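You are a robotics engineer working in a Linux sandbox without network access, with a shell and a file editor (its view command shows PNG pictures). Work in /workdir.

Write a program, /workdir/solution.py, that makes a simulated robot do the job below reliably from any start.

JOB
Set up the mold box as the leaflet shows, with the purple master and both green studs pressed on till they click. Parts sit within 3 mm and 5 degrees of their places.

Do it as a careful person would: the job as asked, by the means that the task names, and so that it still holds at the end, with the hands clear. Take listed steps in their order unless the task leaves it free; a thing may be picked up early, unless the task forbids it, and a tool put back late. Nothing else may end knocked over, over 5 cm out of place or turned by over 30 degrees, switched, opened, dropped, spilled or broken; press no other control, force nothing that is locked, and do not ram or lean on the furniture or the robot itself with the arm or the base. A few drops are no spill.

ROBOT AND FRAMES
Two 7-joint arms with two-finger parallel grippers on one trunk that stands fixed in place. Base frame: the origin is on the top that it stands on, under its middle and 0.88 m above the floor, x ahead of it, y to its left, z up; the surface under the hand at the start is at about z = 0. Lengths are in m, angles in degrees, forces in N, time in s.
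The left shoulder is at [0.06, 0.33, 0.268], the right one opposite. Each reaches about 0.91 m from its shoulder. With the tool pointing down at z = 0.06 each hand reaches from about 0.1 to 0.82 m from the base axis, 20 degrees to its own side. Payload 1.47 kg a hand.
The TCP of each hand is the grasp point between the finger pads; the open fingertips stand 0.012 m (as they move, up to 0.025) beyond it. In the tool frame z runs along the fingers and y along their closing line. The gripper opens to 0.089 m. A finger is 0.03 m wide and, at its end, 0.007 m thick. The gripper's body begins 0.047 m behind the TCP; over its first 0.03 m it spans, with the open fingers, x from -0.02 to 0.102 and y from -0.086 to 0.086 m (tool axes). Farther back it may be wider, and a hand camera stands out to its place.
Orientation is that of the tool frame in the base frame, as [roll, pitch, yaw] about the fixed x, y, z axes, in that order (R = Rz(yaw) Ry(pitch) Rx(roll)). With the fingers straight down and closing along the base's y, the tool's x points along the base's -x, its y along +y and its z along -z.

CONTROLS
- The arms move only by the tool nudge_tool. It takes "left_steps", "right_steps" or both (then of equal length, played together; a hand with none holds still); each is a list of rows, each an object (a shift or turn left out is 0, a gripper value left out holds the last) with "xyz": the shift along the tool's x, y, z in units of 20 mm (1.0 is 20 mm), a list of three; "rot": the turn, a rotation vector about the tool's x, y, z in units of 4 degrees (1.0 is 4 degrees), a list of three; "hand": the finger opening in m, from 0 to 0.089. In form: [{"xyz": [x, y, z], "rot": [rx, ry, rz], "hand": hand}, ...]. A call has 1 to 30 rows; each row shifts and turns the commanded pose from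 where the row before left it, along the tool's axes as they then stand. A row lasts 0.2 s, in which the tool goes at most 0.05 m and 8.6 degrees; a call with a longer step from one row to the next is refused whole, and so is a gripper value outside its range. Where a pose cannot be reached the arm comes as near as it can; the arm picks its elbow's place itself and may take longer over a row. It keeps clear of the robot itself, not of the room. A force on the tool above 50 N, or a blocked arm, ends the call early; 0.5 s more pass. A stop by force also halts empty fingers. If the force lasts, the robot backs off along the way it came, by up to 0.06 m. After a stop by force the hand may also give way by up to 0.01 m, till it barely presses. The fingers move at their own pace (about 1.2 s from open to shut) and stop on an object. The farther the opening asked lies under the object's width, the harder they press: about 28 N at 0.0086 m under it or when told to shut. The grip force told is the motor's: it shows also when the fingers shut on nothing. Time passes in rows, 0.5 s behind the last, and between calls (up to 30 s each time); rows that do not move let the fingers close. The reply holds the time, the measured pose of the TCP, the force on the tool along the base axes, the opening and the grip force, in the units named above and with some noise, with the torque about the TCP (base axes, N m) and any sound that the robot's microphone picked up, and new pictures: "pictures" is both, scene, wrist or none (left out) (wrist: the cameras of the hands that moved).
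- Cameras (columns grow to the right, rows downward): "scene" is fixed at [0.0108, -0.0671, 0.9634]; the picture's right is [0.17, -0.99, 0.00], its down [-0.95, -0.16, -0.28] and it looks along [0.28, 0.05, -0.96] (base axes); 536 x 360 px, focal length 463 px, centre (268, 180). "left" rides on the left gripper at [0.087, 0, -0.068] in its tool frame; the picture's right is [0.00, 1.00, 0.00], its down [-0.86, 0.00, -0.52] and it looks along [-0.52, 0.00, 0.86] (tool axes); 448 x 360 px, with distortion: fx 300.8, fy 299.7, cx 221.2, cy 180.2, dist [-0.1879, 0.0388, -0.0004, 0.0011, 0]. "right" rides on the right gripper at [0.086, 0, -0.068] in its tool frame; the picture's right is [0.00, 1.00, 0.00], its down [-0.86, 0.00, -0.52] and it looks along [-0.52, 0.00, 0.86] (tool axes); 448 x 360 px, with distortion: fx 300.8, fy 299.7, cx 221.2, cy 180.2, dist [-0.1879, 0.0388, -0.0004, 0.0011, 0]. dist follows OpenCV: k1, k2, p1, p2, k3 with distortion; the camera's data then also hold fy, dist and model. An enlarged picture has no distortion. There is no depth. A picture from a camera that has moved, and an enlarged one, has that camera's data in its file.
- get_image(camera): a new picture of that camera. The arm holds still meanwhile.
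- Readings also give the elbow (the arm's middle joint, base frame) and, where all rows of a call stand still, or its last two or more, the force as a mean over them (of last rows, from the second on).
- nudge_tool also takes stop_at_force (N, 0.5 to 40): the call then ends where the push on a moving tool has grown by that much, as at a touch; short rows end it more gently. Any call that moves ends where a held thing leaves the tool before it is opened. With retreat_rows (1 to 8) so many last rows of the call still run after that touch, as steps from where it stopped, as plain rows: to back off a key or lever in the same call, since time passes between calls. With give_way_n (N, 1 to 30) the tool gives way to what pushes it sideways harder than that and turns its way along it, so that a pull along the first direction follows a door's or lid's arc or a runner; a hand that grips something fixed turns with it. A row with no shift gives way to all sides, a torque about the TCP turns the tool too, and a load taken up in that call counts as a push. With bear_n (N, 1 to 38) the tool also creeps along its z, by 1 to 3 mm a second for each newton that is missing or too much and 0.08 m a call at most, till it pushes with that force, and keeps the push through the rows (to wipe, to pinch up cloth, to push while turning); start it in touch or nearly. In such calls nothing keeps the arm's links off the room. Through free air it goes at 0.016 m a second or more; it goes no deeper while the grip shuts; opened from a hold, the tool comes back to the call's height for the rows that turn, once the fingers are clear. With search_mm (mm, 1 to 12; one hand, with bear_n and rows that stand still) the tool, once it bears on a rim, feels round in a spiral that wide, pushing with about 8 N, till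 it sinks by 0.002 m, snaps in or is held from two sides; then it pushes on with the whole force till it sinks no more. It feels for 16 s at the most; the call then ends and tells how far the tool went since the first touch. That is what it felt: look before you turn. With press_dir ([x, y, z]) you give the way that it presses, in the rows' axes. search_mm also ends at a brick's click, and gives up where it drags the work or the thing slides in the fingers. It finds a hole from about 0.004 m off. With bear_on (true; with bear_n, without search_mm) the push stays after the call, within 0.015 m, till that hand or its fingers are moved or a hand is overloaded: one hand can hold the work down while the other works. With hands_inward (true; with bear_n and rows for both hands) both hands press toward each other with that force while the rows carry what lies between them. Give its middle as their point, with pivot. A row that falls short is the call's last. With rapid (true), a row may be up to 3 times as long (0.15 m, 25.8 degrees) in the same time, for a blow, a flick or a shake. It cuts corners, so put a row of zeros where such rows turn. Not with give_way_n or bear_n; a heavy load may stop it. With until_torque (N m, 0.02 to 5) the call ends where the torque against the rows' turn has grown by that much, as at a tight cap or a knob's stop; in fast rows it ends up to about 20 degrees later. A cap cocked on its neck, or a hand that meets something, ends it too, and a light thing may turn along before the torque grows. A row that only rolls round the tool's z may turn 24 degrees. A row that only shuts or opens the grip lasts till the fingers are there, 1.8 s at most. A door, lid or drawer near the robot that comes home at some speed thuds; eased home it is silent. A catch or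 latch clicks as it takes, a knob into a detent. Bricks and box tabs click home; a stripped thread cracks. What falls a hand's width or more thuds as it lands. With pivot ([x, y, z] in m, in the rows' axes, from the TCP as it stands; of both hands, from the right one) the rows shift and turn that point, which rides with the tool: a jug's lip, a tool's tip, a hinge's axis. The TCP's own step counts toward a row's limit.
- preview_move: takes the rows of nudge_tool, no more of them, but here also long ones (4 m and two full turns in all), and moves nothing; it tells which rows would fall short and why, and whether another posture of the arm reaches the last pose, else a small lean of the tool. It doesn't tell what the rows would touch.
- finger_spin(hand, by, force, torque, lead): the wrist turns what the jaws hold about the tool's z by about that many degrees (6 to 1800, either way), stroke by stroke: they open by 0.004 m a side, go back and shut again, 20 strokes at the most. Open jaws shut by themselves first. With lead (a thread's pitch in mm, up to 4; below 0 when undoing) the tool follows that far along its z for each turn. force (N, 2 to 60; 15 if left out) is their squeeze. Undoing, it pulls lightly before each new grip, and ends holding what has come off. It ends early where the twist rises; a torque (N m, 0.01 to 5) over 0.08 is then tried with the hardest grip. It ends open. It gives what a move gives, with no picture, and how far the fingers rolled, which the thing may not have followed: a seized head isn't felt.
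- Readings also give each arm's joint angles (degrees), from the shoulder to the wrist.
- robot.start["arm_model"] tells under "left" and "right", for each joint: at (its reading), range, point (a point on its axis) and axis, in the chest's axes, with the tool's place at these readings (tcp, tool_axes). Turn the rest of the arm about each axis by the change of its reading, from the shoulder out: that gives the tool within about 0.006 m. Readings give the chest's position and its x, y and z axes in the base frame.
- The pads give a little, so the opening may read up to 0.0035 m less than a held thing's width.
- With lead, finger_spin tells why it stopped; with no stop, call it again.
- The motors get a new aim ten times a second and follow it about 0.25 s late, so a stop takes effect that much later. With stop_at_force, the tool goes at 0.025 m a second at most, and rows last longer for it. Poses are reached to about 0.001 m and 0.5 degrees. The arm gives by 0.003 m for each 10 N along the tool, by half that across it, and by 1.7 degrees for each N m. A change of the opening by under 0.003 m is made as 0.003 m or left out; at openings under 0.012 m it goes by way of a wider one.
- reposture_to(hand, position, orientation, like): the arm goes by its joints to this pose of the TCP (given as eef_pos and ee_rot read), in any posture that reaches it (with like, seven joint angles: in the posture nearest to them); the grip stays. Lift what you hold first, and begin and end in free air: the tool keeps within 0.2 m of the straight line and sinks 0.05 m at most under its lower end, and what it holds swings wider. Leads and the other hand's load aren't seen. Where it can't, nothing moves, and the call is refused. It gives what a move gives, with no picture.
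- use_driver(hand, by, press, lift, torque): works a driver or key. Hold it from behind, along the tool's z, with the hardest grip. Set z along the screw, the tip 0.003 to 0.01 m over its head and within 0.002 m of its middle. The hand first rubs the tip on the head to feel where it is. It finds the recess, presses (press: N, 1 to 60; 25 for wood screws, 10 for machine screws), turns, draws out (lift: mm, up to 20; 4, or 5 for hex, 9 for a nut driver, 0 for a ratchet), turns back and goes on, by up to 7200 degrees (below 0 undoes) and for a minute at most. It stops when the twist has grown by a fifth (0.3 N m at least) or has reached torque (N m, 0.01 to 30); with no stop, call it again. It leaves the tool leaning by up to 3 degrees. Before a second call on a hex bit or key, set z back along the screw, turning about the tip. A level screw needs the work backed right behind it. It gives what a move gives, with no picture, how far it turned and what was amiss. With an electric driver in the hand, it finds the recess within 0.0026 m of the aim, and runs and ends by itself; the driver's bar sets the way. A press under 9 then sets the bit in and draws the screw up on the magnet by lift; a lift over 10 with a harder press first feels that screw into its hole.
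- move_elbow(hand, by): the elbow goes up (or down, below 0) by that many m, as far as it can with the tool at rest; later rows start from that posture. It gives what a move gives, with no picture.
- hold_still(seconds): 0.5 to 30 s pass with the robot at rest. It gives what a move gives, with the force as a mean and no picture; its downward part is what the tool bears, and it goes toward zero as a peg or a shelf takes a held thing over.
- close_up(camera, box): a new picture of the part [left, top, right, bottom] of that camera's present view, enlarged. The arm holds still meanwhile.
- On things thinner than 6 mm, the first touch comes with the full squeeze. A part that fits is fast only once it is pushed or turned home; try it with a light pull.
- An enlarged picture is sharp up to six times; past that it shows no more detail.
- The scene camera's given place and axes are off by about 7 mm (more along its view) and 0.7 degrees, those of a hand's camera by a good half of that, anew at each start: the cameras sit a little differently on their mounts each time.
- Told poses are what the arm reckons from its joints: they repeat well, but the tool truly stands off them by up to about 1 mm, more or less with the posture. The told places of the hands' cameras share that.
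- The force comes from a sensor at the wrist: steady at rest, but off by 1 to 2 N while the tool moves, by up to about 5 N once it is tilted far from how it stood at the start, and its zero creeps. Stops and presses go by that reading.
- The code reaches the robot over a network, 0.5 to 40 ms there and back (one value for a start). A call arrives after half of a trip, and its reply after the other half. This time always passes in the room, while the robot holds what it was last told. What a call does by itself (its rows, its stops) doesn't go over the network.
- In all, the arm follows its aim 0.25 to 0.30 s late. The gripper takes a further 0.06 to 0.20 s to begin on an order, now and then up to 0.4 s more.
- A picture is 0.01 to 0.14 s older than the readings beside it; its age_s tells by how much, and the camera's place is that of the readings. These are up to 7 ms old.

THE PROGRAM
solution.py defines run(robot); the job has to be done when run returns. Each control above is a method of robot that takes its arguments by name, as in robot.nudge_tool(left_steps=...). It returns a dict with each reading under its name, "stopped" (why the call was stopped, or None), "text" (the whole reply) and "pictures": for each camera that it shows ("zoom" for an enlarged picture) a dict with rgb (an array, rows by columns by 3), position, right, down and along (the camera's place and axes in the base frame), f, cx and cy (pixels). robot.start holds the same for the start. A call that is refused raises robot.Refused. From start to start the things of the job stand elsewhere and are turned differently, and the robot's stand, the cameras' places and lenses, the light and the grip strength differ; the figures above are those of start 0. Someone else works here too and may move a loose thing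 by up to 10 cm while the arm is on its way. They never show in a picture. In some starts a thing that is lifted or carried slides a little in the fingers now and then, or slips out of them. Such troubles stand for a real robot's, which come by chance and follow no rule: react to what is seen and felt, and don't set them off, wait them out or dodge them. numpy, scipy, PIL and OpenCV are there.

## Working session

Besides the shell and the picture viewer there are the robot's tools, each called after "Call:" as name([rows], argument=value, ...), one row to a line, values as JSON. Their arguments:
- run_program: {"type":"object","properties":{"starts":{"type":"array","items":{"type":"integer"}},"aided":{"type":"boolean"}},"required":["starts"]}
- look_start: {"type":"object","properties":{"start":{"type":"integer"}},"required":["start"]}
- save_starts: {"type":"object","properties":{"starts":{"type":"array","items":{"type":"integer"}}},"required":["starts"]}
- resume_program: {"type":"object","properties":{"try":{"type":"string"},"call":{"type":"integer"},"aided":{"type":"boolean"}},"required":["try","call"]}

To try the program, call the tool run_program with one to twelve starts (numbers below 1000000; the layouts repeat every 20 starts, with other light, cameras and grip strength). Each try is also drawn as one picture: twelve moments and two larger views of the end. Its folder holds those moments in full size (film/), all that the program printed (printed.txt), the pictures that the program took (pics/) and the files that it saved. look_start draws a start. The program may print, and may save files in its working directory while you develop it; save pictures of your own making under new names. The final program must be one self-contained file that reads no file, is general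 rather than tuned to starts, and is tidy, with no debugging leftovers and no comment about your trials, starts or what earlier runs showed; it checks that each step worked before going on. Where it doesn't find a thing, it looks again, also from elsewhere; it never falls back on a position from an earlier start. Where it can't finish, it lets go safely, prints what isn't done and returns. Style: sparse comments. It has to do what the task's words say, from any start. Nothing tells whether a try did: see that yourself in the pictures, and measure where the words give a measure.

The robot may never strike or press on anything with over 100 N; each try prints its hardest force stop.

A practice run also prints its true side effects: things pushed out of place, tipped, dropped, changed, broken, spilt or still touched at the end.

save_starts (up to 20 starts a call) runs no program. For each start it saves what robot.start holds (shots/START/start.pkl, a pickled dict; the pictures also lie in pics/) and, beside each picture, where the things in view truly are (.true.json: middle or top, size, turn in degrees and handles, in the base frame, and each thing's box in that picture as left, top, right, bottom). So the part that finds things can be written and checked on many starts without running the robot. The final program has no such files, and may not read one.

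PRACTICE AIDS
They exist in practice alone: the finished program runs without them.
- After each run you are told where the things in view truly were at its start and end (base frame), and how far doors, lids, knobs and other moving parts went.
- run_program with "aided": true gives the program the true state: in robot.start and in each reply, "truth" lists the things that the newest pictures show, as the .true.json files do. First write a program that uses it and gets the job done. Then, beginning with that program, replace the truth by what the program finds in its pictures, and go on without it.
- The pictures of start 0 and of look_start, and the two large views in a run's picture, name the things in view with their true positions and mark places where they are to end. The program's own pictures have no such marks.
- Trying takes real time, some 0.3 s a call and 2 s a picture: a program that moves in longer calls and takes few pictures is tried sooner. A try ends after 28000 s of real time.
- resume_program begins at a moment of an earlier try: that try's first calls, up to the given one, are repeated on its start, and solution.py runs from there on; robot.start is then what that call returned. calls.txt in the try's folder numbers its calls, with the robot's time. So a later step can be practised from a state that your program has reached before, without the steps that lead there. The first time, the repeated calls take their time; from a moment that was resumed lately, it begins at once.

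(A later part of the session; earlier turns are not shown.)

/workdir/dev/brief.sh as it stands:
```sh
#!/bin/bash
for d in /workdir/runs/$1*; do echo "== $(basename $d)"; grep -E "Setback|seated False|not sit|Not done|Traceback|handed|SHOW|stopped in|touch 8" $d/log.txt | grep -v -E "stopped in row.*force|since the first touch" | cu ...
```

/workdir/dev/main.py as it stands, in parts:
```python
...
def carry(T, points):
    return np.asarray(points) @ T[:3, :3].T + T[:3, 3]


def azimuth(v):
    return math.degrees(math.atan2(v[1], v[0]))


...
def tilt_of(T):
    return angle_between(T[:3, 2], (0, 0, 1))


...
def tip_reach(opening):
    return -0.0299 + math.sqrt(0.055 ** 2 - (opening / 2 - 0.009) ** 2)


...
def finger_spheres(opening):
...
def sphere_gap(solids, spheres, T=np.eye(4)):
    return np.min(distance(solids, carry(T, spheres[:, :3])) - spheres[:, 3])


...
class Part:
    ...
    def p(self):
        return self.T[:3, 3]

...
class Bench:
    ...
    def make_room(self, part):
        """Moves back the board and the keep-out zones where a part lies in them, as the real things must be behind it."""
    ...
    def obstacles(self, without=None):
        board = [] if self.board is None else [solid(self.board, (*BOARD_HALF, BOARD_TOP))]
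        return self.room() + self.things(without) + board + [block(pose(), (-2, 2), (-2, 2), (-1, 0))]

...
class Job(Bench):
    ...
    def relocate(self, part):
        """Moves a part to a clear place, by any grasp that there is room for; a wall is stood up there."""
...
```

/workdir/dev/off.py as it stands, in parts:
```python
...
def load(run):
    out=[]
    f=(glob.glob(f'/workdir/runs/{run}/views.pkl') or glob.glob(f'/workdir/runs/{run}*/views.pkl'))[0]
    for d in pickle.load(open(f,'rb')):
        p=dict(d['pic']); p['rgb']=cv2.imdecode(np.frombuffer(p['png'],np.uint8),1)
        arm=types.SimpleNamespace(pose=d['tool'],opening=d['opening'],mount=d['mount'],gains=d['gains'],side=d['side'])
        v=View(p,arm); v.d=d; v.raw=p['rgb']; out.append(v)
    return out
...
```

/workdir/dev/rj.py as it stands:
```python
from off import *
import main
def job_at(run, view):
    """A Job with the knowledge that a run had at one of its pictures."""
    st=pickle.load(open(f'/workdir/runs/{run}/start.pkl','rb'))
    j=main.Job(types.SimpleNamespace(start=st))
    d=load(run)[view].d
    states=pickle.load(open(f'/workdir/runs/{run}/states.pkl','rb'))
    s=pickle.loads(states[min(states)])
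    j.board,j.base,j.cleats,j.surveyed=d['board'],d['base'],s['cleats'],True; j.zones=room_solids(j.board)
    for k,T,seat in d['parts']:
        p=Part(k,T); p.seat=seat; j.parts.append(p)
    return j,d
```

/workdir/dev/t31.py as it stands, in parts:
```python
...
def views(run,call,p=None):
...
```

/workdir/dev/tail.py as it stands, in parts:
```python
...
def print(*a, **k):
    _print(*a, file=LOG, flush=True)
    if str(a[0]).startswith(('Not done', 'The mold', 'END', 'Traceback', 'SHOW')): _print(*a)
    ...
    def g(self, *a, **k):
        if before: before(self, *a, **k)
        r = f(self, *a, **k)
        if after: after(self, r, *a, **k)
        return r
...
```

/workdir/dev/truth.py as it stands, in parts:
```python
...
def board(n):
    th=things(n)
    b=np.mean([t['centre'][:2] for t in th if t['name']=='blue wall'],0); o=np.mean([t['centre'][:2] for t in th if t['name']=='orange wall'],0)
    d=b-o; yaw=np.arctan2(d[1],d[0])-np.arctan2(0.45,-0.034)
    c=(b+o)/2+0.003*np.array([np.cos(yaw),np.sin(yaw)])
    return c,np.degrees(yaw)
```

Call:
run_program(starts=[170,171,172,173,174,175,176,177,178,179])

```text
start 170: the program ran to its end; ended at 480 s after 338 calls; force stops 0; side effects: none; picture: runs/049_start170/film.png
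truly, at the start (base frame, m): grooved base middle [0.231, 0.007, 0.022], turned 83.0 degrees; blue wall middle [0.263, 0.267, 0.036], turned -2.0 degrees; orange wall middle [0.281, -0.184, 0.036], turned -2.0 degrees; blue wall middle [0.261, 0.207, 0.036], turned -2.0 degrees; orange wall middle [0.279, -0.244, 0.036], turned -2.0 degrees; paperweight master middle [0.282, -0.309, 0.014], turned -1.0 degrees; locating stud middle [0.137, 0.148, 0.007], turned -82.0 degrees; locating stud middle [0.298, -0.151, 0.016], turned 93.0 degrees; paint shaker rubber cup middle [0.453, 0.23, 0.082], slid to -0.0 (shut 0.0, open 0.004); mold box leaflet middle [0.516, -0.067, 0.133], turned -91.0 degrees; paint shaker plug middle [0.673, 0.15, 0.24], turned -90.0 degrees; paint shaker middle [0.453, 0.23, 0.035], turned -90.0 degrees; mold making board middle [0.274, 0.012, 0.01], turned -92.0 degrees; paint shaker cord middle [0.627, 0.167, 0.062]; ultraviolet lamp middle [0.418, -0.42, 0.048], turned -90.0 degrees; ultraviolet lamp start button middle [0.368, -0.485, 0.1], slid to -0.0 (shut 0.0, open 0.003)
truly, at the end (base frame, m): grooved base middle [0.23, 0.007, 0.022], turned 83.0 degrees; blue wall middle [0.27, 0.001, 0.048], turned 82.0 degrees; orange wall middle [0.225, -0.033, 0.048], turned -7.0 degrees; blue wall middle [0.19, 0.012, 0.048], turned 83.0 degrees; orange wall middle [0.236, 0.046, 0.048], turned -7.0 degrees; paperweight master middle [0.23, 0.007, 0.041], turned 1.0 degrees; locating stud middle [0.208, 0.035, 0.036], turned 69.0 degrees; locating stud middle [0.252, -0.022, 0.036], turned -80.0 degrees; ink bottle middle [0.568, -0.35, 0.578], turned -110.0 degrees; ink bottle middle [0.569, -0.304, 0.578], turned -58.0 degrees; ink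 bottle middle [0.565, -0.397, 0.578], turned -108.0 degrees; ink bottle middle [0.567, -0.252, 0.578], turned -100.0 degrees; ink bottle middle [0.567, -0.445, 0.578], turned -112.0 degrees; ink bottle middle [0.566, -0.493, 0.578], turned -91.0 degrees
truly, parts that move: paint shaker rubber cup slides from 0 (shut) to 4 (open) mm: -0 at the start, -0 to -0 on the way, -0 at the end; ultraviolet lamp start button slides from 0 (shut) to 3 (open) mm: -0 at the start, -0 to -0 on the way, -0 at the end; resin stirrer power switch turns from 0 (shut) to 40 (open) degrees: -0 at the start, -0 to -0 on the way, -0 at the end; ultraviolet lamp tray slides from 0 (shut) to 130 (open) mm: 0 at the start, 0 to 0 on the way, 0 at the end; resin bench first stack first drawer slides from 0 (shut) to 380 (open) mm: 0 at the start, 0 to 0 on the way, 0 at the end; resin stirrer paddle turns from 0 (shut) to 360 (open) degrees: 0 at the start, 0 to 0 on the way, 0 at the end
The mold box is set up.
END calls 338 views 63 cpu 21

start 171: the program ran to its end; ended at 719 s after 486 calls; force stops 0; side effects: none; picture: runs/049_start171/film.png
truly, at the start (base frame, m): grooved base middle [0.302, 0.001, 0.022], turned -4.0 degrees; blue wall middle [0.26, 0.351, 0.036], turned -2.0 degrees; orange wall middle [0.276, -0.1, 0.036], turned -2.0 degrees; blue wall middle [0.258, 0.291, 0.036], turned -2.0 degrees; orange wall middle [0.274, -0.16, 0.036], turned -2.0 degrees; paperweight master middle [0.191, -0.01, 0.023], turned 98.0 degrees; locating stud middle [0.344, 0.182, 0.016], turned 112.0 degrees; locating stud middle [0.181, 0.074, 0.016], turned 75.0 degrees; ultraviolet lamp middle [0.418, -0.32, 0.048], turned -90.0 degrees; ultraviolet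 lamp start button middle [0.368, -0.385, 0.1], slid to -0.0 (shut 0.0, open 0.003); ultraviolet lamp tray middle [0.375, -0.32, 0.019], slid to 0.0 (shut 0.0, open 0.13); mold box leaflet middle [0.498, 0.026, 0.133], turned -89.0 degrees; paint shaker plug middle [0.673, 0.25, 0.24], turned -90.0 degrees; paint shaker rubber cup middle [0.453, 0.33, 0.082], slid to -0.0 (shut 0.0, open 0.004); mold making board middle [0.27, 0.096, 0.01], turned -92.0 degrees; ultraviolet lamp cord middle [0.625, -0.397, 0.061]
truly, at the end (base frame, m): grooved base middle [0.301, 0.0, 0.022], turned -4.0 degrees; blue wall middle [0.298, -0.04, 0.048], turned 176.0 degrees; orange wall middle [0.341, -0.004, 0.048], turned 86.0 degrees; blue wall middle [0.303, 0.039, 0.048], turned 176.0 degrees; orange wall middle [0.261, 0.002, 0.048], turned 86.0 degrees; paperweight master middle [0.301, 0.0, 0.041], turned 62.0 degrees; locating stud middle [0.328, 0.023, 0.036], turned 77.0 degrees; locating stud middle [0.274, -0.024, 0.036], turned -148.0 degrees; ink bottle middle [0.567, -0.345, 0.578], turned -112.0 degrees; ink bottle middle [0.565, -0.297, 0.578], turned -108.0 degrees; ink bottle middle [0.566, -0.393, 0.578], turned -91.0 degrees; ink bottle middle [0.568, -0.25, 0.578], turned -110.0 degrees; ink bottle middle [0.569, -0.204, 0.578], turned -58.0 degrees; ink bottle middle [0.567, -0.152, 0.578], turned -100.0 degrees
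truly, parts that move: ultraviolet lamp start button slides from 0 (shut) to 3 (open) mm: -0 at the start, -0 to -0 on the way, -0 at the end; ultraviolet lamp tray slides from 0 (shut) to 130 (open) mm: 0 at the start, 0 to 0 on the way, 0 at the end; paint shaker rubber cup slides from 0 (shut) to 4 (open) mm: -0 at the start, -0 to -0 on the way, -0 at the end; resin stirrer head slides from 0 (shut) to 110 (open) mm: 0 at the start, 0 to 0 on the way, 0 at the end; resin stirrer paddle turns from 0 (shut) to 360 (open) degrees: 0 at the start, 0 to 0 on the way, 0 at the end; resin stirrer power switch turns from 0 (shut) to 40 (open) degrees: -0 at the start, -0 to -0 on the way, -0 at the end; resin bench first stack first drawer slides from 0 (shut) to 380 (open) mm: 0 at the start, 0 to 0 on the way, 0 at the end
The mold box is set up.
END calls 486 views 91 cpu 28

start 172: the program ran to its end; ended at 605 s after 412 calls; force stops 0; side effects: none; picture: runs/049_start172/film.png
truly, at the start (base frame, m): grooved base middle [0.269, -0.043, 0.022], turned -85.0 degrees; blue wall middle [0.213, 0.208, 0.036], turned 5.0 degrees; orange wall middle [0.284, -0.238, 0.036], turned 5.0 degrees; blue wall middle [0.218, 0.148, 0.036], turned 5.0 degrees; orange wall middle [0.289, -0.297, 0.036], turned 5.0 degrees; paperweight master middle [0.182, -0.241, 0.023], turned 43.0 degrees; locating stud middle [0.276, 0.079, 0.016], turned 78.0 degrees; mold box leaflet middle [0.504, -0.115, 0.133], turned -92.0 degrees; paint shaker plug middle [0.673, 0.1, 0.24], turned -90.0 degrees; ultraviolet lamp middle [0.418, -0.47, 0.048], turned -90.0 degrees; paint shaker rubber cup middle [0.453, 0.18, 0.082], slid to -0.0 (shut 0.0, open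 0.004); ultraviolet lamp start button middle [0.368, -0.535, 0.1], slid to -0.0 (shut 0.0, open 0.003); ultraviolet lamp tray middle [0.375, -0.47, 0.019], slid to 0.0 (shut 0.0, open 0.13); paint shaker cord middle [0.627, 0.117, 0.062]; paint shaker middle [0.453, 0.18, 0.035], turned -90.0 degrees; mold making board middle [0.254, -0.045, 0.01], turned -85.0 degrees
truly, at the end (base frame, m): grooved base middle [0.269, -0.043, 0.022], turned -85.0 degrees; blue wall middle [0.309, -0.039, 0.048], turned -85.0 degrees; orange wall middle [0.273, -0.082, 0.048], turned 5.0 degrees; blue wall middle [0.23, -0.046, 0.048], turned -85.0 degrees; orange wall middle [0.266, -0.003, 0.048], turned 5.0 degrees; paperweight master middle [0.269, -0.043, 0.041], turned 76.0 degrees; locating stud middle [0.242, -0.019, 0.036], turned 130.0 degrees; locating stud middle [0.297, -0.066, 0.036], turned -87.0 degrees; ink bottle middle [0.567, -0.302, 0.578], turned -100.0 degrees; ink bottle middle [0.569, -0.353, 0.578], turned -58.0 degrees; ink bottle middle [0.568, -0.4, 0.578], turned -110.0 degrees; ink bottle middle [0.565, -0.447, 0.578], turned -108.0 degrees; ink bottle middle [0.567, -0.495, 0.578], turned -112.0 degrees; ink bottle middle [0.567, -0.543, 0.578], turned -91.0 degrees; resin stirrer head middle [0.396, 0.4, 0.299], slid to 0.0 (shut 0.0, open 0.11)
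truly, parts that move: paint shaker rubber cup slides from 0 (shut) to 4 (open) mm: -0 at the start, -0 to -0 on the way, -0 at the end; ultraviolet lamp start button slides from 0 (shut) to 3 (open) mm: -0 at the start, -0 to -0 on the way, -0 at the end; ultraviolet lamp tray slides from 0 (shut) to 130 (open) mm: 0 at the start, 0 to 0 on the way, 0 at the end; resin stirrer head slides from 0 (shut) to 110 (open) mm: 0 at the start, 0 to 0 on the way, 0 at the end; resin stirrer paddle turns from 0 (shut) to 360 (open) degrees: 0 at the start, 0 to 0 on the way, 0 at the end; resin stirrer power switch turns from 0 (shut) to 40 (open) degrees: -0 at the start, -0 to -0 on the way, -0 at the end
The mold box is set up.
END calls 412 views 78 cpu 33

start 173: the program ran to its end; ended at 461 s after 345 calls; force stops 0; side effects: none; picture: runs/049_start173/film.png
truly, at the start (base frame, m): grooved base middle [0.178, 0.125, 0.022], turned 11.0 degrees; blue wall middle [0.232, 0.32, 0.036], turned 3.0 degrees; orange wall middle [0.287, -0.128, 0.036], turned 3.0 degrees; blue wall middle [0.234, 0.26, 0.036], turned 3.0 degrees; orange wall middle [0.29, -0.188, 0.036], turned 3.0 degrees; paperweight master middle [0.199, 0.006, 0.023], turned -37.0 degrees; locating stud middle [0.305, 0.172, 0.016], turned -117.0 degrees; locating stud middle [0.176, -0.135, 0.016], turned 108.0 degrees; resin stirrer head middle [0.396, 0.5, 0.299], slid to 0.0 (shut 0.0, open 0.11); mold box leaflet middle [0.519, -0.02, 0.133], turned -87.0 degrees; paint shaker rubber cup middle [0.453, 0.28, 0.082], slid to -0.0 (shut 0.0, open 0.004); resin stirrer paddle middle [0.348, 0.5, 0.184], turned to 0.0 degrees (shut 0.0, open 360.0); paint shaker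 plug middle [0.673, 0.2, 0.24], turned -90.0 degrees; ultraviolet lamp middle [0.418, -0.37, 0.048], turned -90.0 degrees; paint shaker middle [0.453, 0.28, 0.035], turned -90.0 degrees; resin stirrer plug middle [0.673, 0.4, 0.24], turned -90.0 degrees
truly, at the end (base frame, m): grooved base middle [0.207, 0.127, 0.022], turned 13.0 degrees; blue wall middle [0.216, 0.088, 0.048], turned 13.0 degrees; orange wall middle [0.168, 0.119, 0.048], turned -77.0 degrees; blue wall middle [0.198, 0.166, 0.048], turned 13.0 degrees; orange wall middle [0.246, 0.137, 0.048], turned 103.0 degrees; paperweight master middle [0.207, 0.127, 0.041], turned -23.0 degrees; locating stud middle [0.226, 0.158, 0.036], turned -48.0 degrees; locating stud middle [0.188, 0.097, 0.036], turned -77.0 degrees; ink bottle middle [0.565, -0.347, 0.578], turned -108.0 degrees; ink bottle middle [0.568, -0.3, 0.578], turned -110.0 degrees; ink bottle middle [0.567, -0.395, 0.578], turned -112.0 degrees; ink bottle middle [0.569, -0.254, 0.578], turned -58.0 degrees; ink bottle middle [0.566, -0.443, 0.578], turned -91.0 degrees; ink bottle middle [0.567, -0.202, 0.578], turned -100.0 degrees; resin stirrer head middle [0.396, 0.5, 0.299], slid to 0.0 (shut 0.0, open 0.11)
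truly, parts that move: resin stirrer head slides from 0 (shut) to 110 (open) mm: 0 at the start, 0 to 0 on the way, 0 at the end; paint shaker rubber cup slides from 0 (shut) to 4 (open) mm: -0 at the start, -0 to -0 on the way, -0 at the end; resin stirrer paddle turns from 0 (shut) to 360 (open) degrees: 0 at the start, 0 to 0 on the way, 0 at the end; ultraviolet lamp start button slides from 0 (shut) to 3 (open) mm: -0 at the start, -0 to -0 on the way, -0 at the end; resin stirrer power switch turns from 0 (shut) to 40 (open) degrees: -0 at the start, -0 to -0 on the way, -0 at the end; ultraviolet lamp tray slides from 0 (shut) to 130 (open) mm: 0 at the start, 0 to 0 on the way, 0 at the end; resin bench first stack first drawer slides from 0 (shut) to 380 (open) mm: 0 at the start, 0 to 0 on the way, 0 at the end; resin bench first stack second drawer slides from 0 (shut) to 380 (open) mm: 0 at the start, 0 to 0 on the way, 0 at the end
The mold box is set up.
END calls 345 views 69 cpu 17

start 174: the program ran to its end; ended at 578 s after 386 calls; force stops 0; side effects: none; picture: runs/049_start174/film.png
truly, at the start (base frame, m): grooved base middle [0.295, 0.099, 0.022], turned -91.0 degrees; blue wall middle [0.262, 0.355, 0.036], turned -1.0 degrees; orange wall middle [0.292, -0.095, 0.036], turned -1.0 degrees; blue wall middle [0.262, 0.295, 0.036], turned -1.0 degrees; orange wall middle [0.291, -0.155, 0.036], turned -1.0 degrees; paperweight master middle [0.171, 0.026, 0.021], turned 74.0 degrees; locating stud middle [0.331, 0.192, 0.016], turned 12.0 degrees; paint shaker rubber cup middle [0.453, 0.33, 0.082], slid to -0.0 (shut 0.0, open 0.004); paint shaker plug middle [0.673, 0.25, 0.24], turned -90.0 degrees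; paint shaker middle [0.453, 0.33, 0.035], turned -90.0 degrees; mold box leaflet middle [0.528, 0.03, 0.133], turned -87.0 degrees; paint shaker cord middle [0.627, 0.267, 0.062]; resin stirrer head middle [0.397, 0.55, 0.299], slid to 0.0 (shut 0.0, open 0.11); mold making board middle [0.28, 0.1, 0.01], turned -91.0 degrees; ultraviolet lamp middle [0.418, -0.32, 0.048], turned -90.0 degrees; resin stirrer paddle middle [0.348, 0.55, 0.184], turned to 0.0 degrees (shut 0.0, open 360.0)
truly, at the end (base frame, m): grooved base middle [0.295, 0.099, 0.022], turned -91.0 degrees; blue wall middle [0.335, 0.099, 0.048], turned -91.0 degrees; orange wall middle [0.295, 0.059, 0.048], turned -1.0 degrees; blue wall middle [0.255, 0.1, 0.048], turned 89.0 degrees; orange wall middle [0.296, 0.139, 0.048], turned -1.0 degrees; paperweight master middle [0.295, 0.099, 0.041], turned 178.0 degrees; locating stud middle [0.27, 0.125, 0.036], turned -129.0 degrees; locating stud middle [0.32, 0.074, 0.036], turned -102.0 degrees; ink bottle middle [0.567, -0.345, 0.578], turned -112.0 degrees; ink bottle middle [0.565, -0.297, 0.578], turned -108.0 degrees; ink bottle middle [0.566, -0.393, 0.578], turned -91.0 degrees; ink bottle middle [0.568, -0.25, 0.578], turned -110.0 degrees; ink bottle middle [0.569, -0.204, 0.578], turned -58.0 degrees; ink bottle middle [0.567, -0.152, 0.578], turned -100.0 degrees
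truly, parts that move: paint shaker rubber cup slides from 0 (shut) to 4 (open) mm: -0 at the start, -0 to -0 on the way, -0 at the end; resin stirrer head slides from 0 (shut) to 110 (open) mm: 0 at the start, 0 to 0 on the way, 0 at the end; resin stirrer paddle turns from 0 (shut) to 360 (open) degrees: 0 at the start, 0 to 0 on the way, 0 at the end; resin stirrer power switch turns from 0 (shut) to 40 (open) degrees: -0 at the start, -0 to -0 on the way, -0 at the end; ultraviolet lamp start button slides from 0 (shut) to 3 (open) mm: -0 at the start, -0 to -0 on the way, -0 at the end; ultraviolet lamp tray slides from 0 (shut) to 130 (open) mm: 0 at the start, 0 to 0 on the way, 0 at the end
The mold box is set up.
END calls 386 views 66 cpu 34

start 175: the program ran to its end; ended at 474 s after 334 calls; force stops 0; side effects: none; picture: runs/049_start175/film.png
truly, at the start (base frame, m): grooved base middle [0.238, -0.059, 0.022], turned 91.0 degrees; blue wall middle [0.26, 0.305, 0.036], turned -1.0 degrees; orange wall middle [0.285, -0.146, 0.036], turned -1.0 degrees; blue wall middle [0.259, 0.245, 0.036], turned -1.0 degrees; orange wall middle [0.284, -0.206, 0.036], turned -1.0 degrees; paperweight master middle [0.179, 0.075, 0.023], turned -129.0 degrees; locating stud middle [0.356, -0.071, 0.016], turned 30.0 degrees; locating stud middle [0.328, 0.201, 0.016], turned -4.0 degrees; mold box leaflet middle [0.52, -0.013, 0.133], turned -88.0 degrees; resin pendant middle [0.233, -0.57, 0.004], turned -180.0 degrees; coaster mold middle [0.383, -0.61, 0.01], turned -180.0 degrees; ink bottle middle [0.223, -0.89, 0.038], turned -98.0 degrees; paint shaker plug middle [0.673, 0.2, 0.24], turned -90.0 degrees; ultraviolet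 lamp start button middle [0.368, -0.435, 0.1], slid to -0.0 (shut 0.0, open 0.003); mold making board middle [0.275, 0.05, 0.01], turned -91.0 degrees; paint shaker rubber cup middle [0.453, 0.28, 0.082], slid to -0.0 (shut 0.0, open 0.004)
truly, at the end (base frame, m): grooved base middle [0.238, -0.059, 0.022], turned 91.0 degrees; blue wall middle [0.279, -0.058, 0.048], turned -89.0 degrees; orange wall middle [0.239, -0.099, 0.048], turned 1.0 degrees; blue wall middle [0.199, -0.059, 0.048], turned 91.0 degrees; orange wall middle [0.238, -0.019, 0.048], turned 1.0 degrees; paperweight master middle [0.238, -0.059, 0.041], turned -158.0 degrees; locating stud middle [0.212, -0.034, 0.036], turned 118.0 degrees; locating stud middle [0.264, -0.084, 0.036], turned 69.0 degrees; ink bottle middle [0.565, -0.347, 0.578], turned -108.0 degrees; ink bottle middle [0.568, -0.3, 0.578], turned -110.0 degrees; ink bottle middle [0.567, -0.395, 0.578], turned -112.0 degrees; ink bottle middle [0.569, -0.253, 0.578], turned -58.0 degrees; ink bottle middle [0.567, -0.443, 0.578], turned -91.0 degrees; ink bottle middle [0.567, -0.202, 0.578], turned -100.0 degrees; resin stirrer head middle [0.396, 0.5, 0.299], slid to 0.0 (shut 0.0, open 0.11)
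truly, parts that move: ultraviolet lamp start button slides from 0 (shut) to 3 (open) mm: -0 at the start, -0 to -0 on the way, -0 at the end; paint shaker rubber cup slides from 0 (shut) to 4 (open) mm: -0 at the start, -0 to -0 on the way, -0 at the end; ultraviolet lamp tray slides from 0 (shut) to 130 (open) mm: 0 at the start, 0 to 0 on the way, 0 at the end; resin stirrer power switch turns from 0 (shut) to 40 (open) degrees: -0 at the start, -0 to -0 on the way, -0 at the end; resin stirrer paddle turns from 0 (shut) to 360 (open) degrees: 0 at the start, 0 to 0 on the way, 0 at the end; resin stirrer head slides from 0 (shut) to 110 (open) mm: 0 at the start, 0 to 0 on the way, 0 at the end
The mold box is set up.
END calls 334 views 64 cpu 22

start 176: the program ran to its end; ended at 861 s after 567 calls; force stops 0; side effects: none; picture: runs/049_start176/film.png
truly, at the start (base frame, m): grooved base middle [0.168, 0.1, 0.022], turned -86.0 degrees; blue wall middle [0.215, 0.345, 0.036], turned 0.0 degrees; orange wall middle [0.249, -0.105, 0.036], turned 0.0 degrees; blue wall middle [0.215, 0.285, 0.036], turned 0.0 degrees; orange wall middle [0.249, -0.165, 0.036], turned 0.0 degrees; paperweight master middle [0.257, -0.03, 0.023], turned 97.0 degrees; locating stud middle [0.269, 0.23, 0.016], turned -63.0 degrees; mold box leaflet middle [0.46, 0.041, 0.133], turned -90.0 degrees; paint shaker plug middle [0.623, 0.25, 0.24], turned -90.0 degrees; paint shaker rubber cup middle [0.403, 0.33, 0.082], slid to -0.0 (shut 0.0, open 0.004); resin stirrer head middle [0.346, 0.55, 0.299], slid to 0.0 (shut 0.0, open 0.11); resin stirrer plug middle [0.623, 0.45, 0.24], turned -90.0 degrees; paint shaker middle [0.403, 0.33, 0.035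], turned -90.0 degrees; resin stirrer paddle middle [0.298, 0.55, 0.184], turned to 0.0 degrees (shut 0.0, open 360.0); ultraviolet lamp middle [0.368, -0.32, 0.048], turned -90.0 degrees; paint shaker cord middle [0.577, 0.267, 0.062]
truly, at the end (base frame, m): grooved base middle [0.181, 0.088, 0.022], turned -84.0 degrees; blue wall middle [0.221, 0.093, 0.048], turned 96.0 degrees; orange wall middle [0.185, 0.049, 0.048], turned -174.0 degrees; blue wall middle [0.141, 0.084, 0.048], turned 96.0 degrees; orange wall middle [0.177, 0.128, 0.048], turned 7.0 degrees; paperweight master middle [0.181, 0.088, 0.041], turned -144.0 degrees; locating stud middle [0.153, 0.111, 0.036], turned -40.0 degrees; locating stud middle [0.209, 0.066, 0.036], turned 162.0 degrees; ink bottle middle [0.517, -0.345, 0.578], turned -112.0 degrees; ink bottle middle [0.515, -0.297, 0.578], turned -108.0 degrees; ink bottle middle [0.517, -0.393, 0.578], turned -91.0 degrees; ink bottle middle [0.518, -0.25, 0.578], turned -110.0 degrees; ink bottle middle [0.519, -0.203, 0.578], turned -58.0 degrees; ink bottle middle [0.517, -0.152, 0.578], turned -100.0 degrees
truly, parts that move: paint shaker rubber cup slides from 0 (shut) to 4 (open) mm: -0 at the start, -0 to -0 on the way, -0 at the end; resin stirrer head slides from 0 (shut) to 110 (open) mm: 0 at the start, 0 to 0 on the way, 0 at the end; resin stirrer paddle turns from 0 (shut) to 360 (open) degrees: 0 at the start, 0 to 0 on the way, 0 at the end; ultraviolet lamp tray slides from 0 (shut) to 130 (open) mm: 0 at the start, 0 to 0 on the way, 0 at the end; resin stirrer power switch turns from 0 (shut) to 40 (open) degrees: -0 at the start, -0 to -0 on the way, -0 at the end; resin bench first stack first drawer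 slides from 0 (shut) to 380 (open) mm: 0 at the start, 0 to 0 on the way, 0 at the end; ultraviolet lamp start button slides from 0 (shut) to 3 (open) mm: -0 at the start, -0 to -0 on the way, -0 at the end
The mold box is set up.
END calls 567 views 96 cpu 58

start 177: the program ran to its end; ended at 530 s after 353 calls; force stops 0; side effects: none; picture: runs/049_start177/film.png
truly, at the start (base frame, m): grooved base middle [0.274, 0.112, 0.022], turned -92.0 degrees; blue wall middle [0.248, 0.368, 0.036], turned -2.0 degrees; orange wall middle [0.266, -0.083, 0.036], turned -2.0 degrees; blue wall middle [0.246, 0.308, 0.036], turned -2.0 degrees; orange wall middle [0.264, -0.143, 0.036], turned -2.0 degrees; paperweight master middle [0.314, -0.045, 0.023], turned 6.0 degrees; locating stud middle [0.209, 0.215, 0.016], turned 75.0 degrees; locating stud middle [0.292, 0.002, 0.016], turned -25.0 degrees; paint shaker rubber cup middle [0.453, 0.33, 0.082], slid to -0.0 (shut 0.0, open 0.004); paint shaker middle [0.453, 0.33, 0.035], turned -90.0 degrees; mold box leaflet middle [0.525, 0.045, 0.133], turned -89.0 degrees; paint shaker cord middle [0.627, 0.267, 0.062]; mold making board middle [0.259, 0.113, 0.01], turned -92.0 degrees; ultraviolet lamp middle [0.418, -0.32, 0.048], turned -90.0 degrees; resin stirrer power switch middle [0.399, 0.498, 0.035], turned to -0.0 degrees (shut 0.0, open 40.0); ultraviolet lamp tray middle [0.375, -0.32, 0.019], slid to 0.0 (shut 0.0, open 0.13)
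truly, at the end (base frame, m): grooved base middle [0.274, 0.113, 0.022], turned -92.0 degrees; blue wall middle [0.315, 0.112, 0.048], turned -92.0 degrees; orange wall middle [0.273, 0.073, 0.048], turned -2.0 degrees; blue wall middle [0.235, 0.114, 0.048], turned 88.0 degrees; orange wall middle [0.276, 0.153, 0.048], turned -2.0 degrees; paperweight master middle [0.274, 0.113, 0.041], turned 52.0 degrees; locating stud middle [0.299, 0.086, 0.036], turned -70.0 degrees; locating stud middle [0.25, 0.139, 0.036], turned -69.0 degrees; ink bottle middle [0.565, -0.297, 0.578], turned -108.0 degrees; ink bottle middle [0.567, -0.345, 0.578], turned -112.0 degrees; ink bottle middle [0.567, -0.393, 0.578], turned -91.0 degrees; ink bottle middle [0.568, -0.25, 0.578], turned -110.0 degrees; ink bottle middle [0.569, -0.203, 0.578], turned -58.0 degrees; ink bottle middle [0.567, -0.152, 0.578], turned -100.0 degrees
truly, parts that move: paint shaker rubber cup slides from 0 (shut) to 4 (open) mm: -0 at the start, -0 to -0 on the way, -0 at the end; resin stirrer power switch turns from 0 (shut) to 40 (open) degrees: -0 at the start, -0 to -0 on the way, -0 at the end; ultraviolet lamp tray slides from 0 (shut) to 130 (open) mm: 0 at the start, 0 to 0 on the way, 0 at the end; ultraviolet lamp start button slides from 0 (shut) to 3 (open) mm: -0 at the start, -0 to -0 on the way, -0 at the end; resin stirrer paddle turns from 0 (shut) to 360 (open) degrees: 0 at the start, 0 to 0 on the way, 0 at the end
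The mold box is set up.
END calls 353 views 60 cpu 17

start 178: the program ran to its end; ended at 518 s after 367 calls; force stops 0; side effects: none; picture: runs/049_start178/film.png
truly, at the start (base frame, m): grooved base middle [0.31, 0.018, 0.022], turned 17.0 degrees; blue wall middle [0.265, 0.245, 0.036], turned 0.0 degrees; orange wall middle [0.299, -0.205, 0.036], turned 0.0 degrees; blue wall middle [0.265, 0.185, 0.036], turned 0.0 degrees; orange wall middle [0.299, -0.265, 0.036], turned 0.0 degrees; paperweight master middle [0.188, -0.2, 0.023], turned -56.0 degrees; locating stud middle [0.232, -0.148, 0.016], turned 65.0 degrees; mold box leaflet middle [0.505, -0.07, 0.133], turned -90.0 degrees; paint shaker rubber cup middle [0.453, 0.23, 0.082], slid to -0.0 (shut 0.0, open 0.004); ultraviolet lamp middle [0.418, -0.42, 0.048], turned -90.0 degrees; paint shaker plug middle [0.673, 0.15, 0.24], turned -90.0 degrees; resin stirrer head middle [0.396, 0.45, 0.299], slid to 0.0 (shut 0.0, open 0.11); ultraviolet lamp tray middle [0.375, -0.42, 0.019], slid to 0.0 (shut 0.0, open 0.13); paint shaker middle [0.453, 0.23, 0.035], turned -90.0 degrees; mold making board middle [0.285, -0.01, 0.01], turned -90.0 degrees; resin stirrer paddle middle [0.348, 0.45, 0.184], turned to 0.0 degrees (shut 0.0, open 360.0)
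truly, at the end (base frame, m): grooved base middle [0.31, 0.018, 0.022], turned 17.0 degrees; blue wall middle [0.323, -0.02, 0.048], turned 16.0 degrees; orange wall middle [0.272, 0.007, 0.048], turned -73.0 degrees; blue wall middle [0.299, 0.056, 0.048], turned -163.0 degrees; orange wall middle [0.349, 0.029, 0.048], turned -73.0 degrees; paperweight master middle [0.31, 0.018, 0.041], turned -41.0 degrees; locating stud middle [0.293, -0.014, 0.036], turned -39.0 degrees; locating stud middle [0.328, 0.049, 0.036], turned -135.0 degrees; ink bottle middle [0.568, -0.35, 0.578], turned -110.0 degrees; ink bottle middle [0.569, -0.304, 0.578], turned -58.0 degrees; ink bottle middle [0.565, -0.397, 0.578], turned -108.0 degrees; ink bottle middle [0.567, -0.252, 0.578], turned -100.0 degrees; ink bottle middle [0.567, -0.445, 0.578], turned -112.0 degrees; ink bottle middle [0.566, -0.493, 0.578], turned -91.0 degrees; resin stirrer head middle [0.396, 0.45, 0.299], slid to 0.0 (shut 0.0, open 0.11)
truly, parts that move: paint shaker rubber cup slides from 0 (shut) to 4 (open) mm: -0 at the start, -0 to -0 on the way, -0 at the end; resin stirrer head slides from 0 (shut) to 110 (open) mm: 0 at the start, 0 to 0 on the way, 0 at the end; ultraviolet lamp tray slides from 0 (shut) to 130 (open) mm: 0 at the start, 0 to 0 on the way, 0 at the end; resin stirrer paddle turns from 0 (shut) to 360 (open) degrees: 0 at the start, 0 to 0 on the way, 0 at the end; resin stirrer power switch turns from 0 (shut) to 40 (open) degrees: -0 at the start, -0 to -0 on the way, -0 at the end; ultraviolet lamp start button slides from 0 (shut) to 3 (open) mm: -0 at the start, -0 to -0 on the way, -0 at the end
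The mold box is set up.
END calls 367 views 65 cpu 28

start 179: the program ran to its end; ended at 585 s after 383 calls; force stops 1, the hardest at 50 N; side effects: none; picture: runs/049_start179/film.png
truly, at the start (base frame, m): grooved base middle [0.229, 0.046, 0.022], turned -109.0 degrees; blue wall middle [0.215, 0.295, 0.036], turned 0.0 degrees; orange wall middle [0.249, -0.155, 0.036], turned 0.0 degrees; blue wall middle [0.215, 0.235, 0.036], turned 0.0 degrees; orange wall middle [0.249, -0.215, 0.036], turned 0.0 degrees; paperweight master middle [0.191, -0.104, 0.023], turned 111.0 degrees; locating stud middle [0.203, 0.212, 0.016], turned -104.0 degrees; locating stud middle [0.343, -0.113, 0.007], turned 25.0 degrees; paint shaker plug middle [0.623, 0.2, 0.24], turned -90.0 degrees; mold box leaflet middle [0.455, -0.02, 0.133], turned -90.0 degrees; paint shaker rubber cup middle [0.403, 0.28, 0.082], slid to -0.0 (shut 0.0, open 0.004); ultraviolet lamp middle [0.368, -0.37, 0.048], turned -90.0 degrees; ultraviolet lamp start button middle [0.318, -0.435, 0.1], slid to -0.0 (shut 0.0, open 0.003); paint shaker middle [0.403, 0.28, 0.035], turned -90.0 degrees; ultraviolet lamp tray middle [0.325, -0.37, 0.019], slid to 0.0 (shut 0.0, open 0.13); paint shaker cord middle [0.577, 0.217, 0.062]
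truly, at the end (base frame, m): grooved base middle [0.228, 0.047, 0.022], turned -114.0 degrees; blue wall middle [0.265, 0.031, 0.048], turned 67.0 degrees; orange wall middle [0.212, 0.011, 0.048], turned -24.0 degrees; blue wall middle [0.191, 0.064, 0.048], turned 67.0 degrees; orange wall middle [0.244, 0.084, 0.048], turned -24.0 degrees; paperweight master middle [0.228, 0.047, 0.041], turned 166.0 degrees; locating stud middle [0.215, 0.081, 0.036], turned -39.0 degrees; locating stud middle [0.241, 0.013, 0.036], turned -8.0 degrees; ink bottle middle [0.515, -0.347, 0.578], turned -108.0 degrees; ink bottle middle [0.518, -0.3, 0.578], turned -110.0 degrees; ink bottle middle [0.517, -0.395, 0.578], turned -112.0 degrees; ink bottle middle [0.519, -0.254, 0.578], turned -58.0 degrees; ink bottle middle [0.516, -0.443, 0.578], turned -91.0 degrees; ink bottle middle [0.517, -0.202, 0.578], turned -100.0 degrees
truly, parts that move: paint shaker rubber cup slides from 0 (shut) to 4 (open) mm: -0 at the start, -0 to -0 on the way, -0 at the end; ultraviolet lamp start button slides from 0 (shut) to 3 (open) mm: -0 at the start, -0 to -0 on the way, -0 at the end; ultraviolet lamp tray slides from 0 (shut) to 130 (open) mm: 0 at the start, 0 to 0 on the way, 0 at the end; resin stirrer paddle turns from 0 (shut) to 360 (open) degrees: 0 at the start, 0 to 0 on the way, 0 at the end; resin stirrer power switch turns from 0 (shut) to 40 (open) degrees: -0 at the start, -0 to -0 on the way, -0 at the end
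The mold box is set up.
END calls 383 views 69 cpu 45
```

```bash
cd /workdir/dev; ./brief.sh 049 | grep -v "refused 0" | cut -c1-110; echo; grep -n -B14 -A8 -E "50\.|force on the tool|above" ../runs/049_start179/log.txt | cut -c1-190 | head -60
```

```text
== 049_start170
== 049_start171
      #74 nudge_tool ['stopped in row 11 (left hand): the held thing left the tool; the commanded pose is now 
Setback: the master slipped out of the fingers
Setback: the master is not where it was
Setback: the master slipped out of the fingers
Setback: the fingers missed the stud
Setback: the stud is not where it was
Setback: the blue wall slipped out of the fingers
  handed over #374 right 0.0061
== 049_start172
Setback: the fingers missed the master
Setback: the stud slipped out of the fingers
Setback: the orange wall slipped out of the fingers
   refused 1 picks 12 wall-touches 4
== 049_start173
      #269 nudge_tool ['stopped in row 6 (right hand): the held thing left the tool; the commanded pose is now
Setback: the orange wall slipped out of the fingers
== 049_start174
== 049_start175
Setback: the fingers missed the stud
== 049_start176
Setback: the master did not go onto its pin
Setback: the master slipped out of the fingers
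      #287 nudge_tool ['stopped in row 6 (right hand): the held thing left the tool; the commanded pose is now
Setback: the stud slipped out of the fingers
      #454 nudge_tool ['stopped in row 5 (right hand): the held thing left the tool; the commanded pose is now
Setback: the blue wall slipped out of the fingers
== 049_start177
== 049_start178
   refused 4 picks 10 wall-touches 8
== 049_start179
Setback: the fingers missed the stud

36-  inspect 0.06 right stud [0.2293 0.0447 0.064 ] tilt 0 az -49 | no truth
37-  refine 0.03 n48 stud [0.2291 0.0446 0.064 ] tilt 0 az -49 | no truth
38-  picked #146 right head 120 w 0.0137 in_hand [-0.003   0.      0.0191] q [ 22.  -2.  44. 138.   2.  44. -55.]
39-  base True [0.2286 0.0461 0.0268] 161.2 0.01 [2] no truth
40-  HELD stud not in view 0.0137
41-      #152 touch 5 at [-0.2  0.7  5.3]
42-  let go #152 [0.2115 0.0812 0.0562] part [0.2128 0.0785 0.0371] head 116 q [ 28.  15.  41. 135. -17.  35. -34.]
43-      #156 touch 4 at [0.1 0.2 5. ]
44-      #157 nudge_tool ['heard: snap']
45-      #157 touch 20 at [ 0.2  0.2 28.7]
46-  base True [0.2287 0.0464 0.0272] 161.2 0.03 [4] no truth
47-STEP #159 advance ['stud'] t=247 cpu=20
48-  inspect 0.23 right stud [ 0.3426 -0.1135  0.007 ] tilt 90 az 116 | no truth
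49-  refine 0.21 n48 stud [ 0.3427 -0.1133  0.007 ] tilt 90 az 114 | no truth
50:      #171 nudge_tool ['stopped in row 1 (right hand): the force on the tool passed its limit at 50 N (the readings are from after the stop); the commanded pose is now the measured one']
51-Setback: the fingers missed the stud
52-  inspect 0.15 right stud [ 0.3468 -0.111   0.007 ] tilt 90 az 160 | no truth
53-  refine 0.02 n48 stud [ 0.3471 -0.1111  0.007 ] tilt 90 az 159 | no truth
54-  picked #199 right head 180 w 0.0133 in_hand [-0.0076  0.      0.0253] q [  26.   -8.   10.  143.    7.   51. -149.]
55-      #203 touch 2.5 at [ 0.2 -0.1 29.7]
56-  let go #203 [ 0.2496 -0.0901  0.0415] part [ 0.2572 -0.0901  0.0161] head 180 q [  41.   -8.   11.  162.    4.   25. -131.]
57-  inspect 0.07 right stud [ 0.2593 -0.0897  0.016 ] tilt 90 az -178 | no truth
58-  refine 0.01 n48 stud [ 0.2591 -0.0898  0.016 ] tilt 90 az -178 | no truth
```

```bash
cd /workdir/dev; sed -n '/^16[0-9] /p;/^17[0-4] /p' ../runs/049_start179/moves.txt | cut -c1-200; grep survey ../runs/049_start179/log.txt | cut -c1-100; cat vw.py | head -30; python3 - <<'E'
import pickle,cv2,numpy as np
vs=pickle.load(open('/workdir/runs/049_start179/views.pkl','rb'))
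ims=[cv2.imdecode(np.frombuffer(v['pic']['png'],np.uint8),1)[...,::-1] for v in vs if 159<v['call']<200]
print([v['call'] for v in vs if 159<v['call']<200])
ims=[cv2.resize(i,(400,320)) for i in ims[:3]+ims[-3:]]
cv2.imwrite('/workdir/v/a.png',np.vstack([np.hstack(ims[:3]),np.hstack(ims[3:])]))
E
```

```text
160 reposture_to right [0.3393, -0.1178, 0.1281] [-179.9, 0.0, 90.1] [10.5, -15.7, 27.0, 149.4, 10.0, 45.1, -60.7] [0.4, 0.5, 0.1] 0.0 [11.0, -15.0, 26.0, 149.0, 10.0, 45.0, -60.0] None
162 reposture_to right [0.3427, -0.1093, 0.1278] [-180.0, -0.1, 165.1] [10.2, -14.1, 27.9, 148.0, 9.4, 44.9, -134.4] [-0.1, 0.2, 0.3] 0.0 [6.0, -15.0, 32.0, 148.0, 11.0, 45.0, -135.0] None
164 reposture_to right [0.3373, -0.1115, 0.1251] [-179.9, -6.9, 160.8] [9.8, -11.5, 25.5, 145.6, 13.7, 49.7, -135.5] [0.2, 0.2, -0.1] 0.0 [10.0, -11.0, 25.0, 146.0, 14.0, 50.0, -136.0] None
166 nudge_tool right [0.3373, -0.1116, 0.1251] [-179.9, -6.9, 160.8] [9.8, -11.4, 25.5, 145.6, 13.7, 49.7, -135.5] [0.0, 0.5, 0.0] 0.027 (1, None) None
168 nudge_tool right [0.3367, -0.1115, 0.1154] [-179.9, -6.9, 159.3] [9.7, -10.2, 25.8, 146.4, 13.7, 47.7, -134.0] [0.0, 0.4, 0.0] 0.027 (1, None) None
169 nudge_tool right [0.3369, -0.1108, 0.0744] [-179.9, -6.9, 159.3] [9.7, -3.5, 26.5, 148.6, 11.6, 39.1, -132.7] [0.0, 0.2, 0.6] 0.027 (9, 5) None
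170 nudge_tool right [0.3365, -0.1111, 0.0347] [-179.9, -6.9, 159.3] [9.7, 4.1, 26.2, 149.7, 7.6, 30.8, -130.1] [-1.1, 0.1, 1.5] 0.0274 (8, 5) None
171 nudge_tool right [0.3388, -0.11, 0.0386] [180.0, -6.7, 159.4] [9.7, 3.5, 26.2, 149.3, 7.7, 31.4, -130.2] [-0.1, 0.3, 6.1] 0.0 (1, None) stopped in row 1 (right hand): the force on the tool passed 
172 nudge_tool right [0.3388, -0.11, 0.0388] [180.0, -6.7, 159.4] [9.7, 3.5, 26.2, 149.3, 7.7, 31.5, -130.2] [0.0, 0.5, 0.0] 0.027 (1, None) None
173 nudge_tool right [0.3368, -0.1108, 0.1201] [-180.0, -6.6, 159.4] [10.4, -10.9, 25.2, 146.2, 13.6, 48.2, -133.8] [0.1, 0.6, -0.2] 0.027 (7, None) None
174 reposture_to right [0.3374, -0.1107, 0.2599] [179.9, -6.6, 159.3] [11.2, -22.2, 20.5, 131.4, 13.3, 74.1, -133.4] [0.2, 0.4, 0.0] 0.027 [9.0, -23.0, 23.0, 131.0, 14.0, 74.0, -134.0] None
survey board [0.237 0.04 ] 0.0 base [0.2285 0.0461 0.027 ] [('master', 'ruth'), ('stud', 'ruth'), ('
from off import *
run,kind=sys.argv[1:3]; vs=load(run); lo,hi=int(sys.argv[3]),int(sys.argv[4])
ids=[i for i,v in enumerate(vs) if lo<=v.d['call']<=hi][:int(sys.argv[5]) if len(sys.argv)>5 else 8]
sheet([draw(vs[i],(kind,),[(k,T) for k,T,s in vs[i].d['parts'] if k==kind]) for i in ids],4,'../v/a.png',['%d %s'%(vs[i].d['call'],vs[i].d['tag'][-2]) for i in ids],scale=0.8)
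[161, 163, 167, 178, 183, 186, 193]
```

View /workdir/v/a.png

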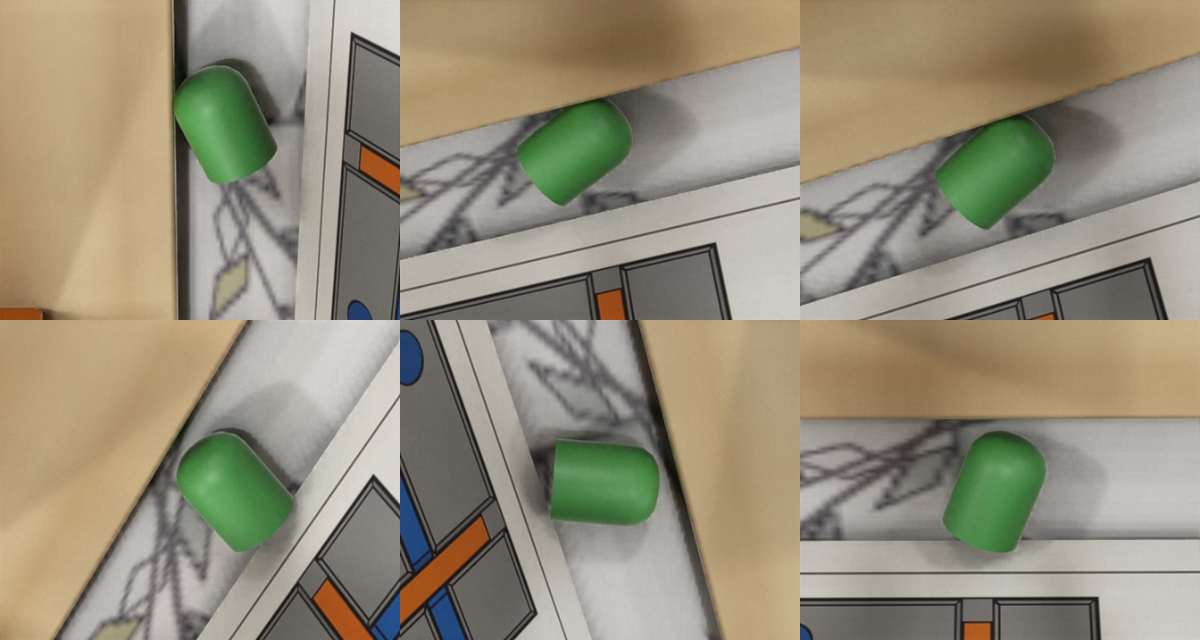

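```bash
cd /workdir/dev; cat > t37.py <<'E'
from rj import *
import sys
run,call=sys.argv[1],int(sys.argv[2])
vs=pickle.load(open(f'/workdir/runs/{run}/views.pkl','rb'))
i=[k for k,v in enumerate(vs) if v['call']>=call][0]
j,d=job_at(run,i)
part=[p for p in j.parts if p.kind=='stud' and p.seat is None][0]
j.make_room(part)
print(part.p, azimuth(part.T[:3,2]), j.board[:2,3])
got=[]
def pick(p,g): got.extend(g); raise StopIteration
j.pick=pick
try: j.relocate(part)
except StopIteration: pass
solids=j.obstacles(part)
for m,T,w,o in sorted(got,key=lambda g:-g[0])[:10]:
    lowest=min(carry(T,(x,y,tip_reach(w)))[2] for x in (-0.015,0.015) for y in (-w/2,w/2))
    near=[s for s in solids if s[0][2,3]+np.abs(s[0][2,:3])@s[1]>lowest-0.001]
    print('%.2f head %.0f tilt %.0f w %.4f o %.4f'%(m,azimuth(T[:3,0]),180-tilt_of(T),w,o),T[:3,3].round(4),'gap mm open/width/14/0',[round(1000*sphere_gap(near,finger_spheres(x),T),1) for x in (o,w,0.014,0)])
E
python3 t37.py 049_start179 167; grep -E "base True" ../runs/049_start179/log.txt | cut -c1-50; for r in ../runs/0*_start{19,39,119,139,159}; do echo $r; grep -A2 -E "inspect.*stud \[ 0.34" $r/log.txt 2>/dev/null| grep -E "picked|Setback" | cut -c1-90; done
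```

```text
[ 0.3426 -0.1135  0.007 ] 115.71168752077442 [0.237 0.04 ]
-14.42 head 161 tilt 7 w 0.0206 o 0.0266 [ 0.3371 -0.1116  0.0345] gap mm open/width/14/0 [np.float64(0.0), np.float64(-0.1), np.float64(-0.1), np.float64(1.0)]
-14.52 head 180 tilt 11 w 0.0206 o 0.0266 [ 0.3327 -0.1135  0.035 ] gap mm open/width/14/0 [np.float64(0.4), np.float64(0.2), np.float64(0.2), np.float64(0.9)]
-14.90 head 176 tilt 11 w 0.0208 o 0.0268 [ 0.3342 -0.1129  0.0347] gap mm open/width/14/0 [np.float64(0.1), np.float64(-0.1), np.float64(-0.1), np.float64(0.6)]
-16.03 head 180 tilt 16 w 0.0206 o 0.0266 [ 0.3458 -0.1135  0.0355] gap mm open/width/14/0 [np.float64(0.1), np.float64(-0.0), np.float64(-0.0), np.float64(0.5)]
  base True [0.2285 0.046  0.0269] 161.1 0.01 [3] 
  base True [0.2287 0.0462 0.0271] 161.2 0.01 [3] 
  base True [0.2286 0.0461 0.0268] 161.2 0.01 [2] 
  base True [0.2287 0.0464 0.0272] 161.2 0.03 [4] 
  base True [0.2285 0.0464 0.0269] 161.1 0.05 [4] 
  base True [0.2272 0.0471 0.0268] 156.2 0.03 [4] 
  base True [0.2272 0.047  0.0271] 156.3 0.02 [3] 
  base True [0.2273 0.0472 0.027 ] 156.2 0.03 [3] 
  base True [0.2272 0.0469 0.0271] 156.2 0.02 [3] 
  base True [0.2273 0.0474 0.0268] 156.3 0.02 [2] 
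../runs/010_start19
../runs/020_start19
Setback: the fingers missed the stud
../runs/0*_start39
../runs/036_start119
Setback: the fingers missed the stud
Setback: the fingers missed the stud
Setback: the fingers missed the stud
Setback: the fingers missed the stud
Setback: the fingers missed the stud
Setback: the fingers missed the stud
Setback: the fingers missed the stud
Setback: the fingers missed the stud
../runs/037_start119
../runs/038_start119
../runs/039_start119
  picked #180 right head -154 w 0.0168 in_hand [-0.006  0.     0.027] q [  25.   -9.   12.
../runs/040_start139
  picked #194 left head -154 w 0.0163 in_hand [-0.0103  0.      0.0269] q [  38.   19.   1
../runs/047_start159
  picked #160 left head -155 w 0.0168 in_hand [-0.0065  0.      0.0269] q [ 36.  19.  21. 
```

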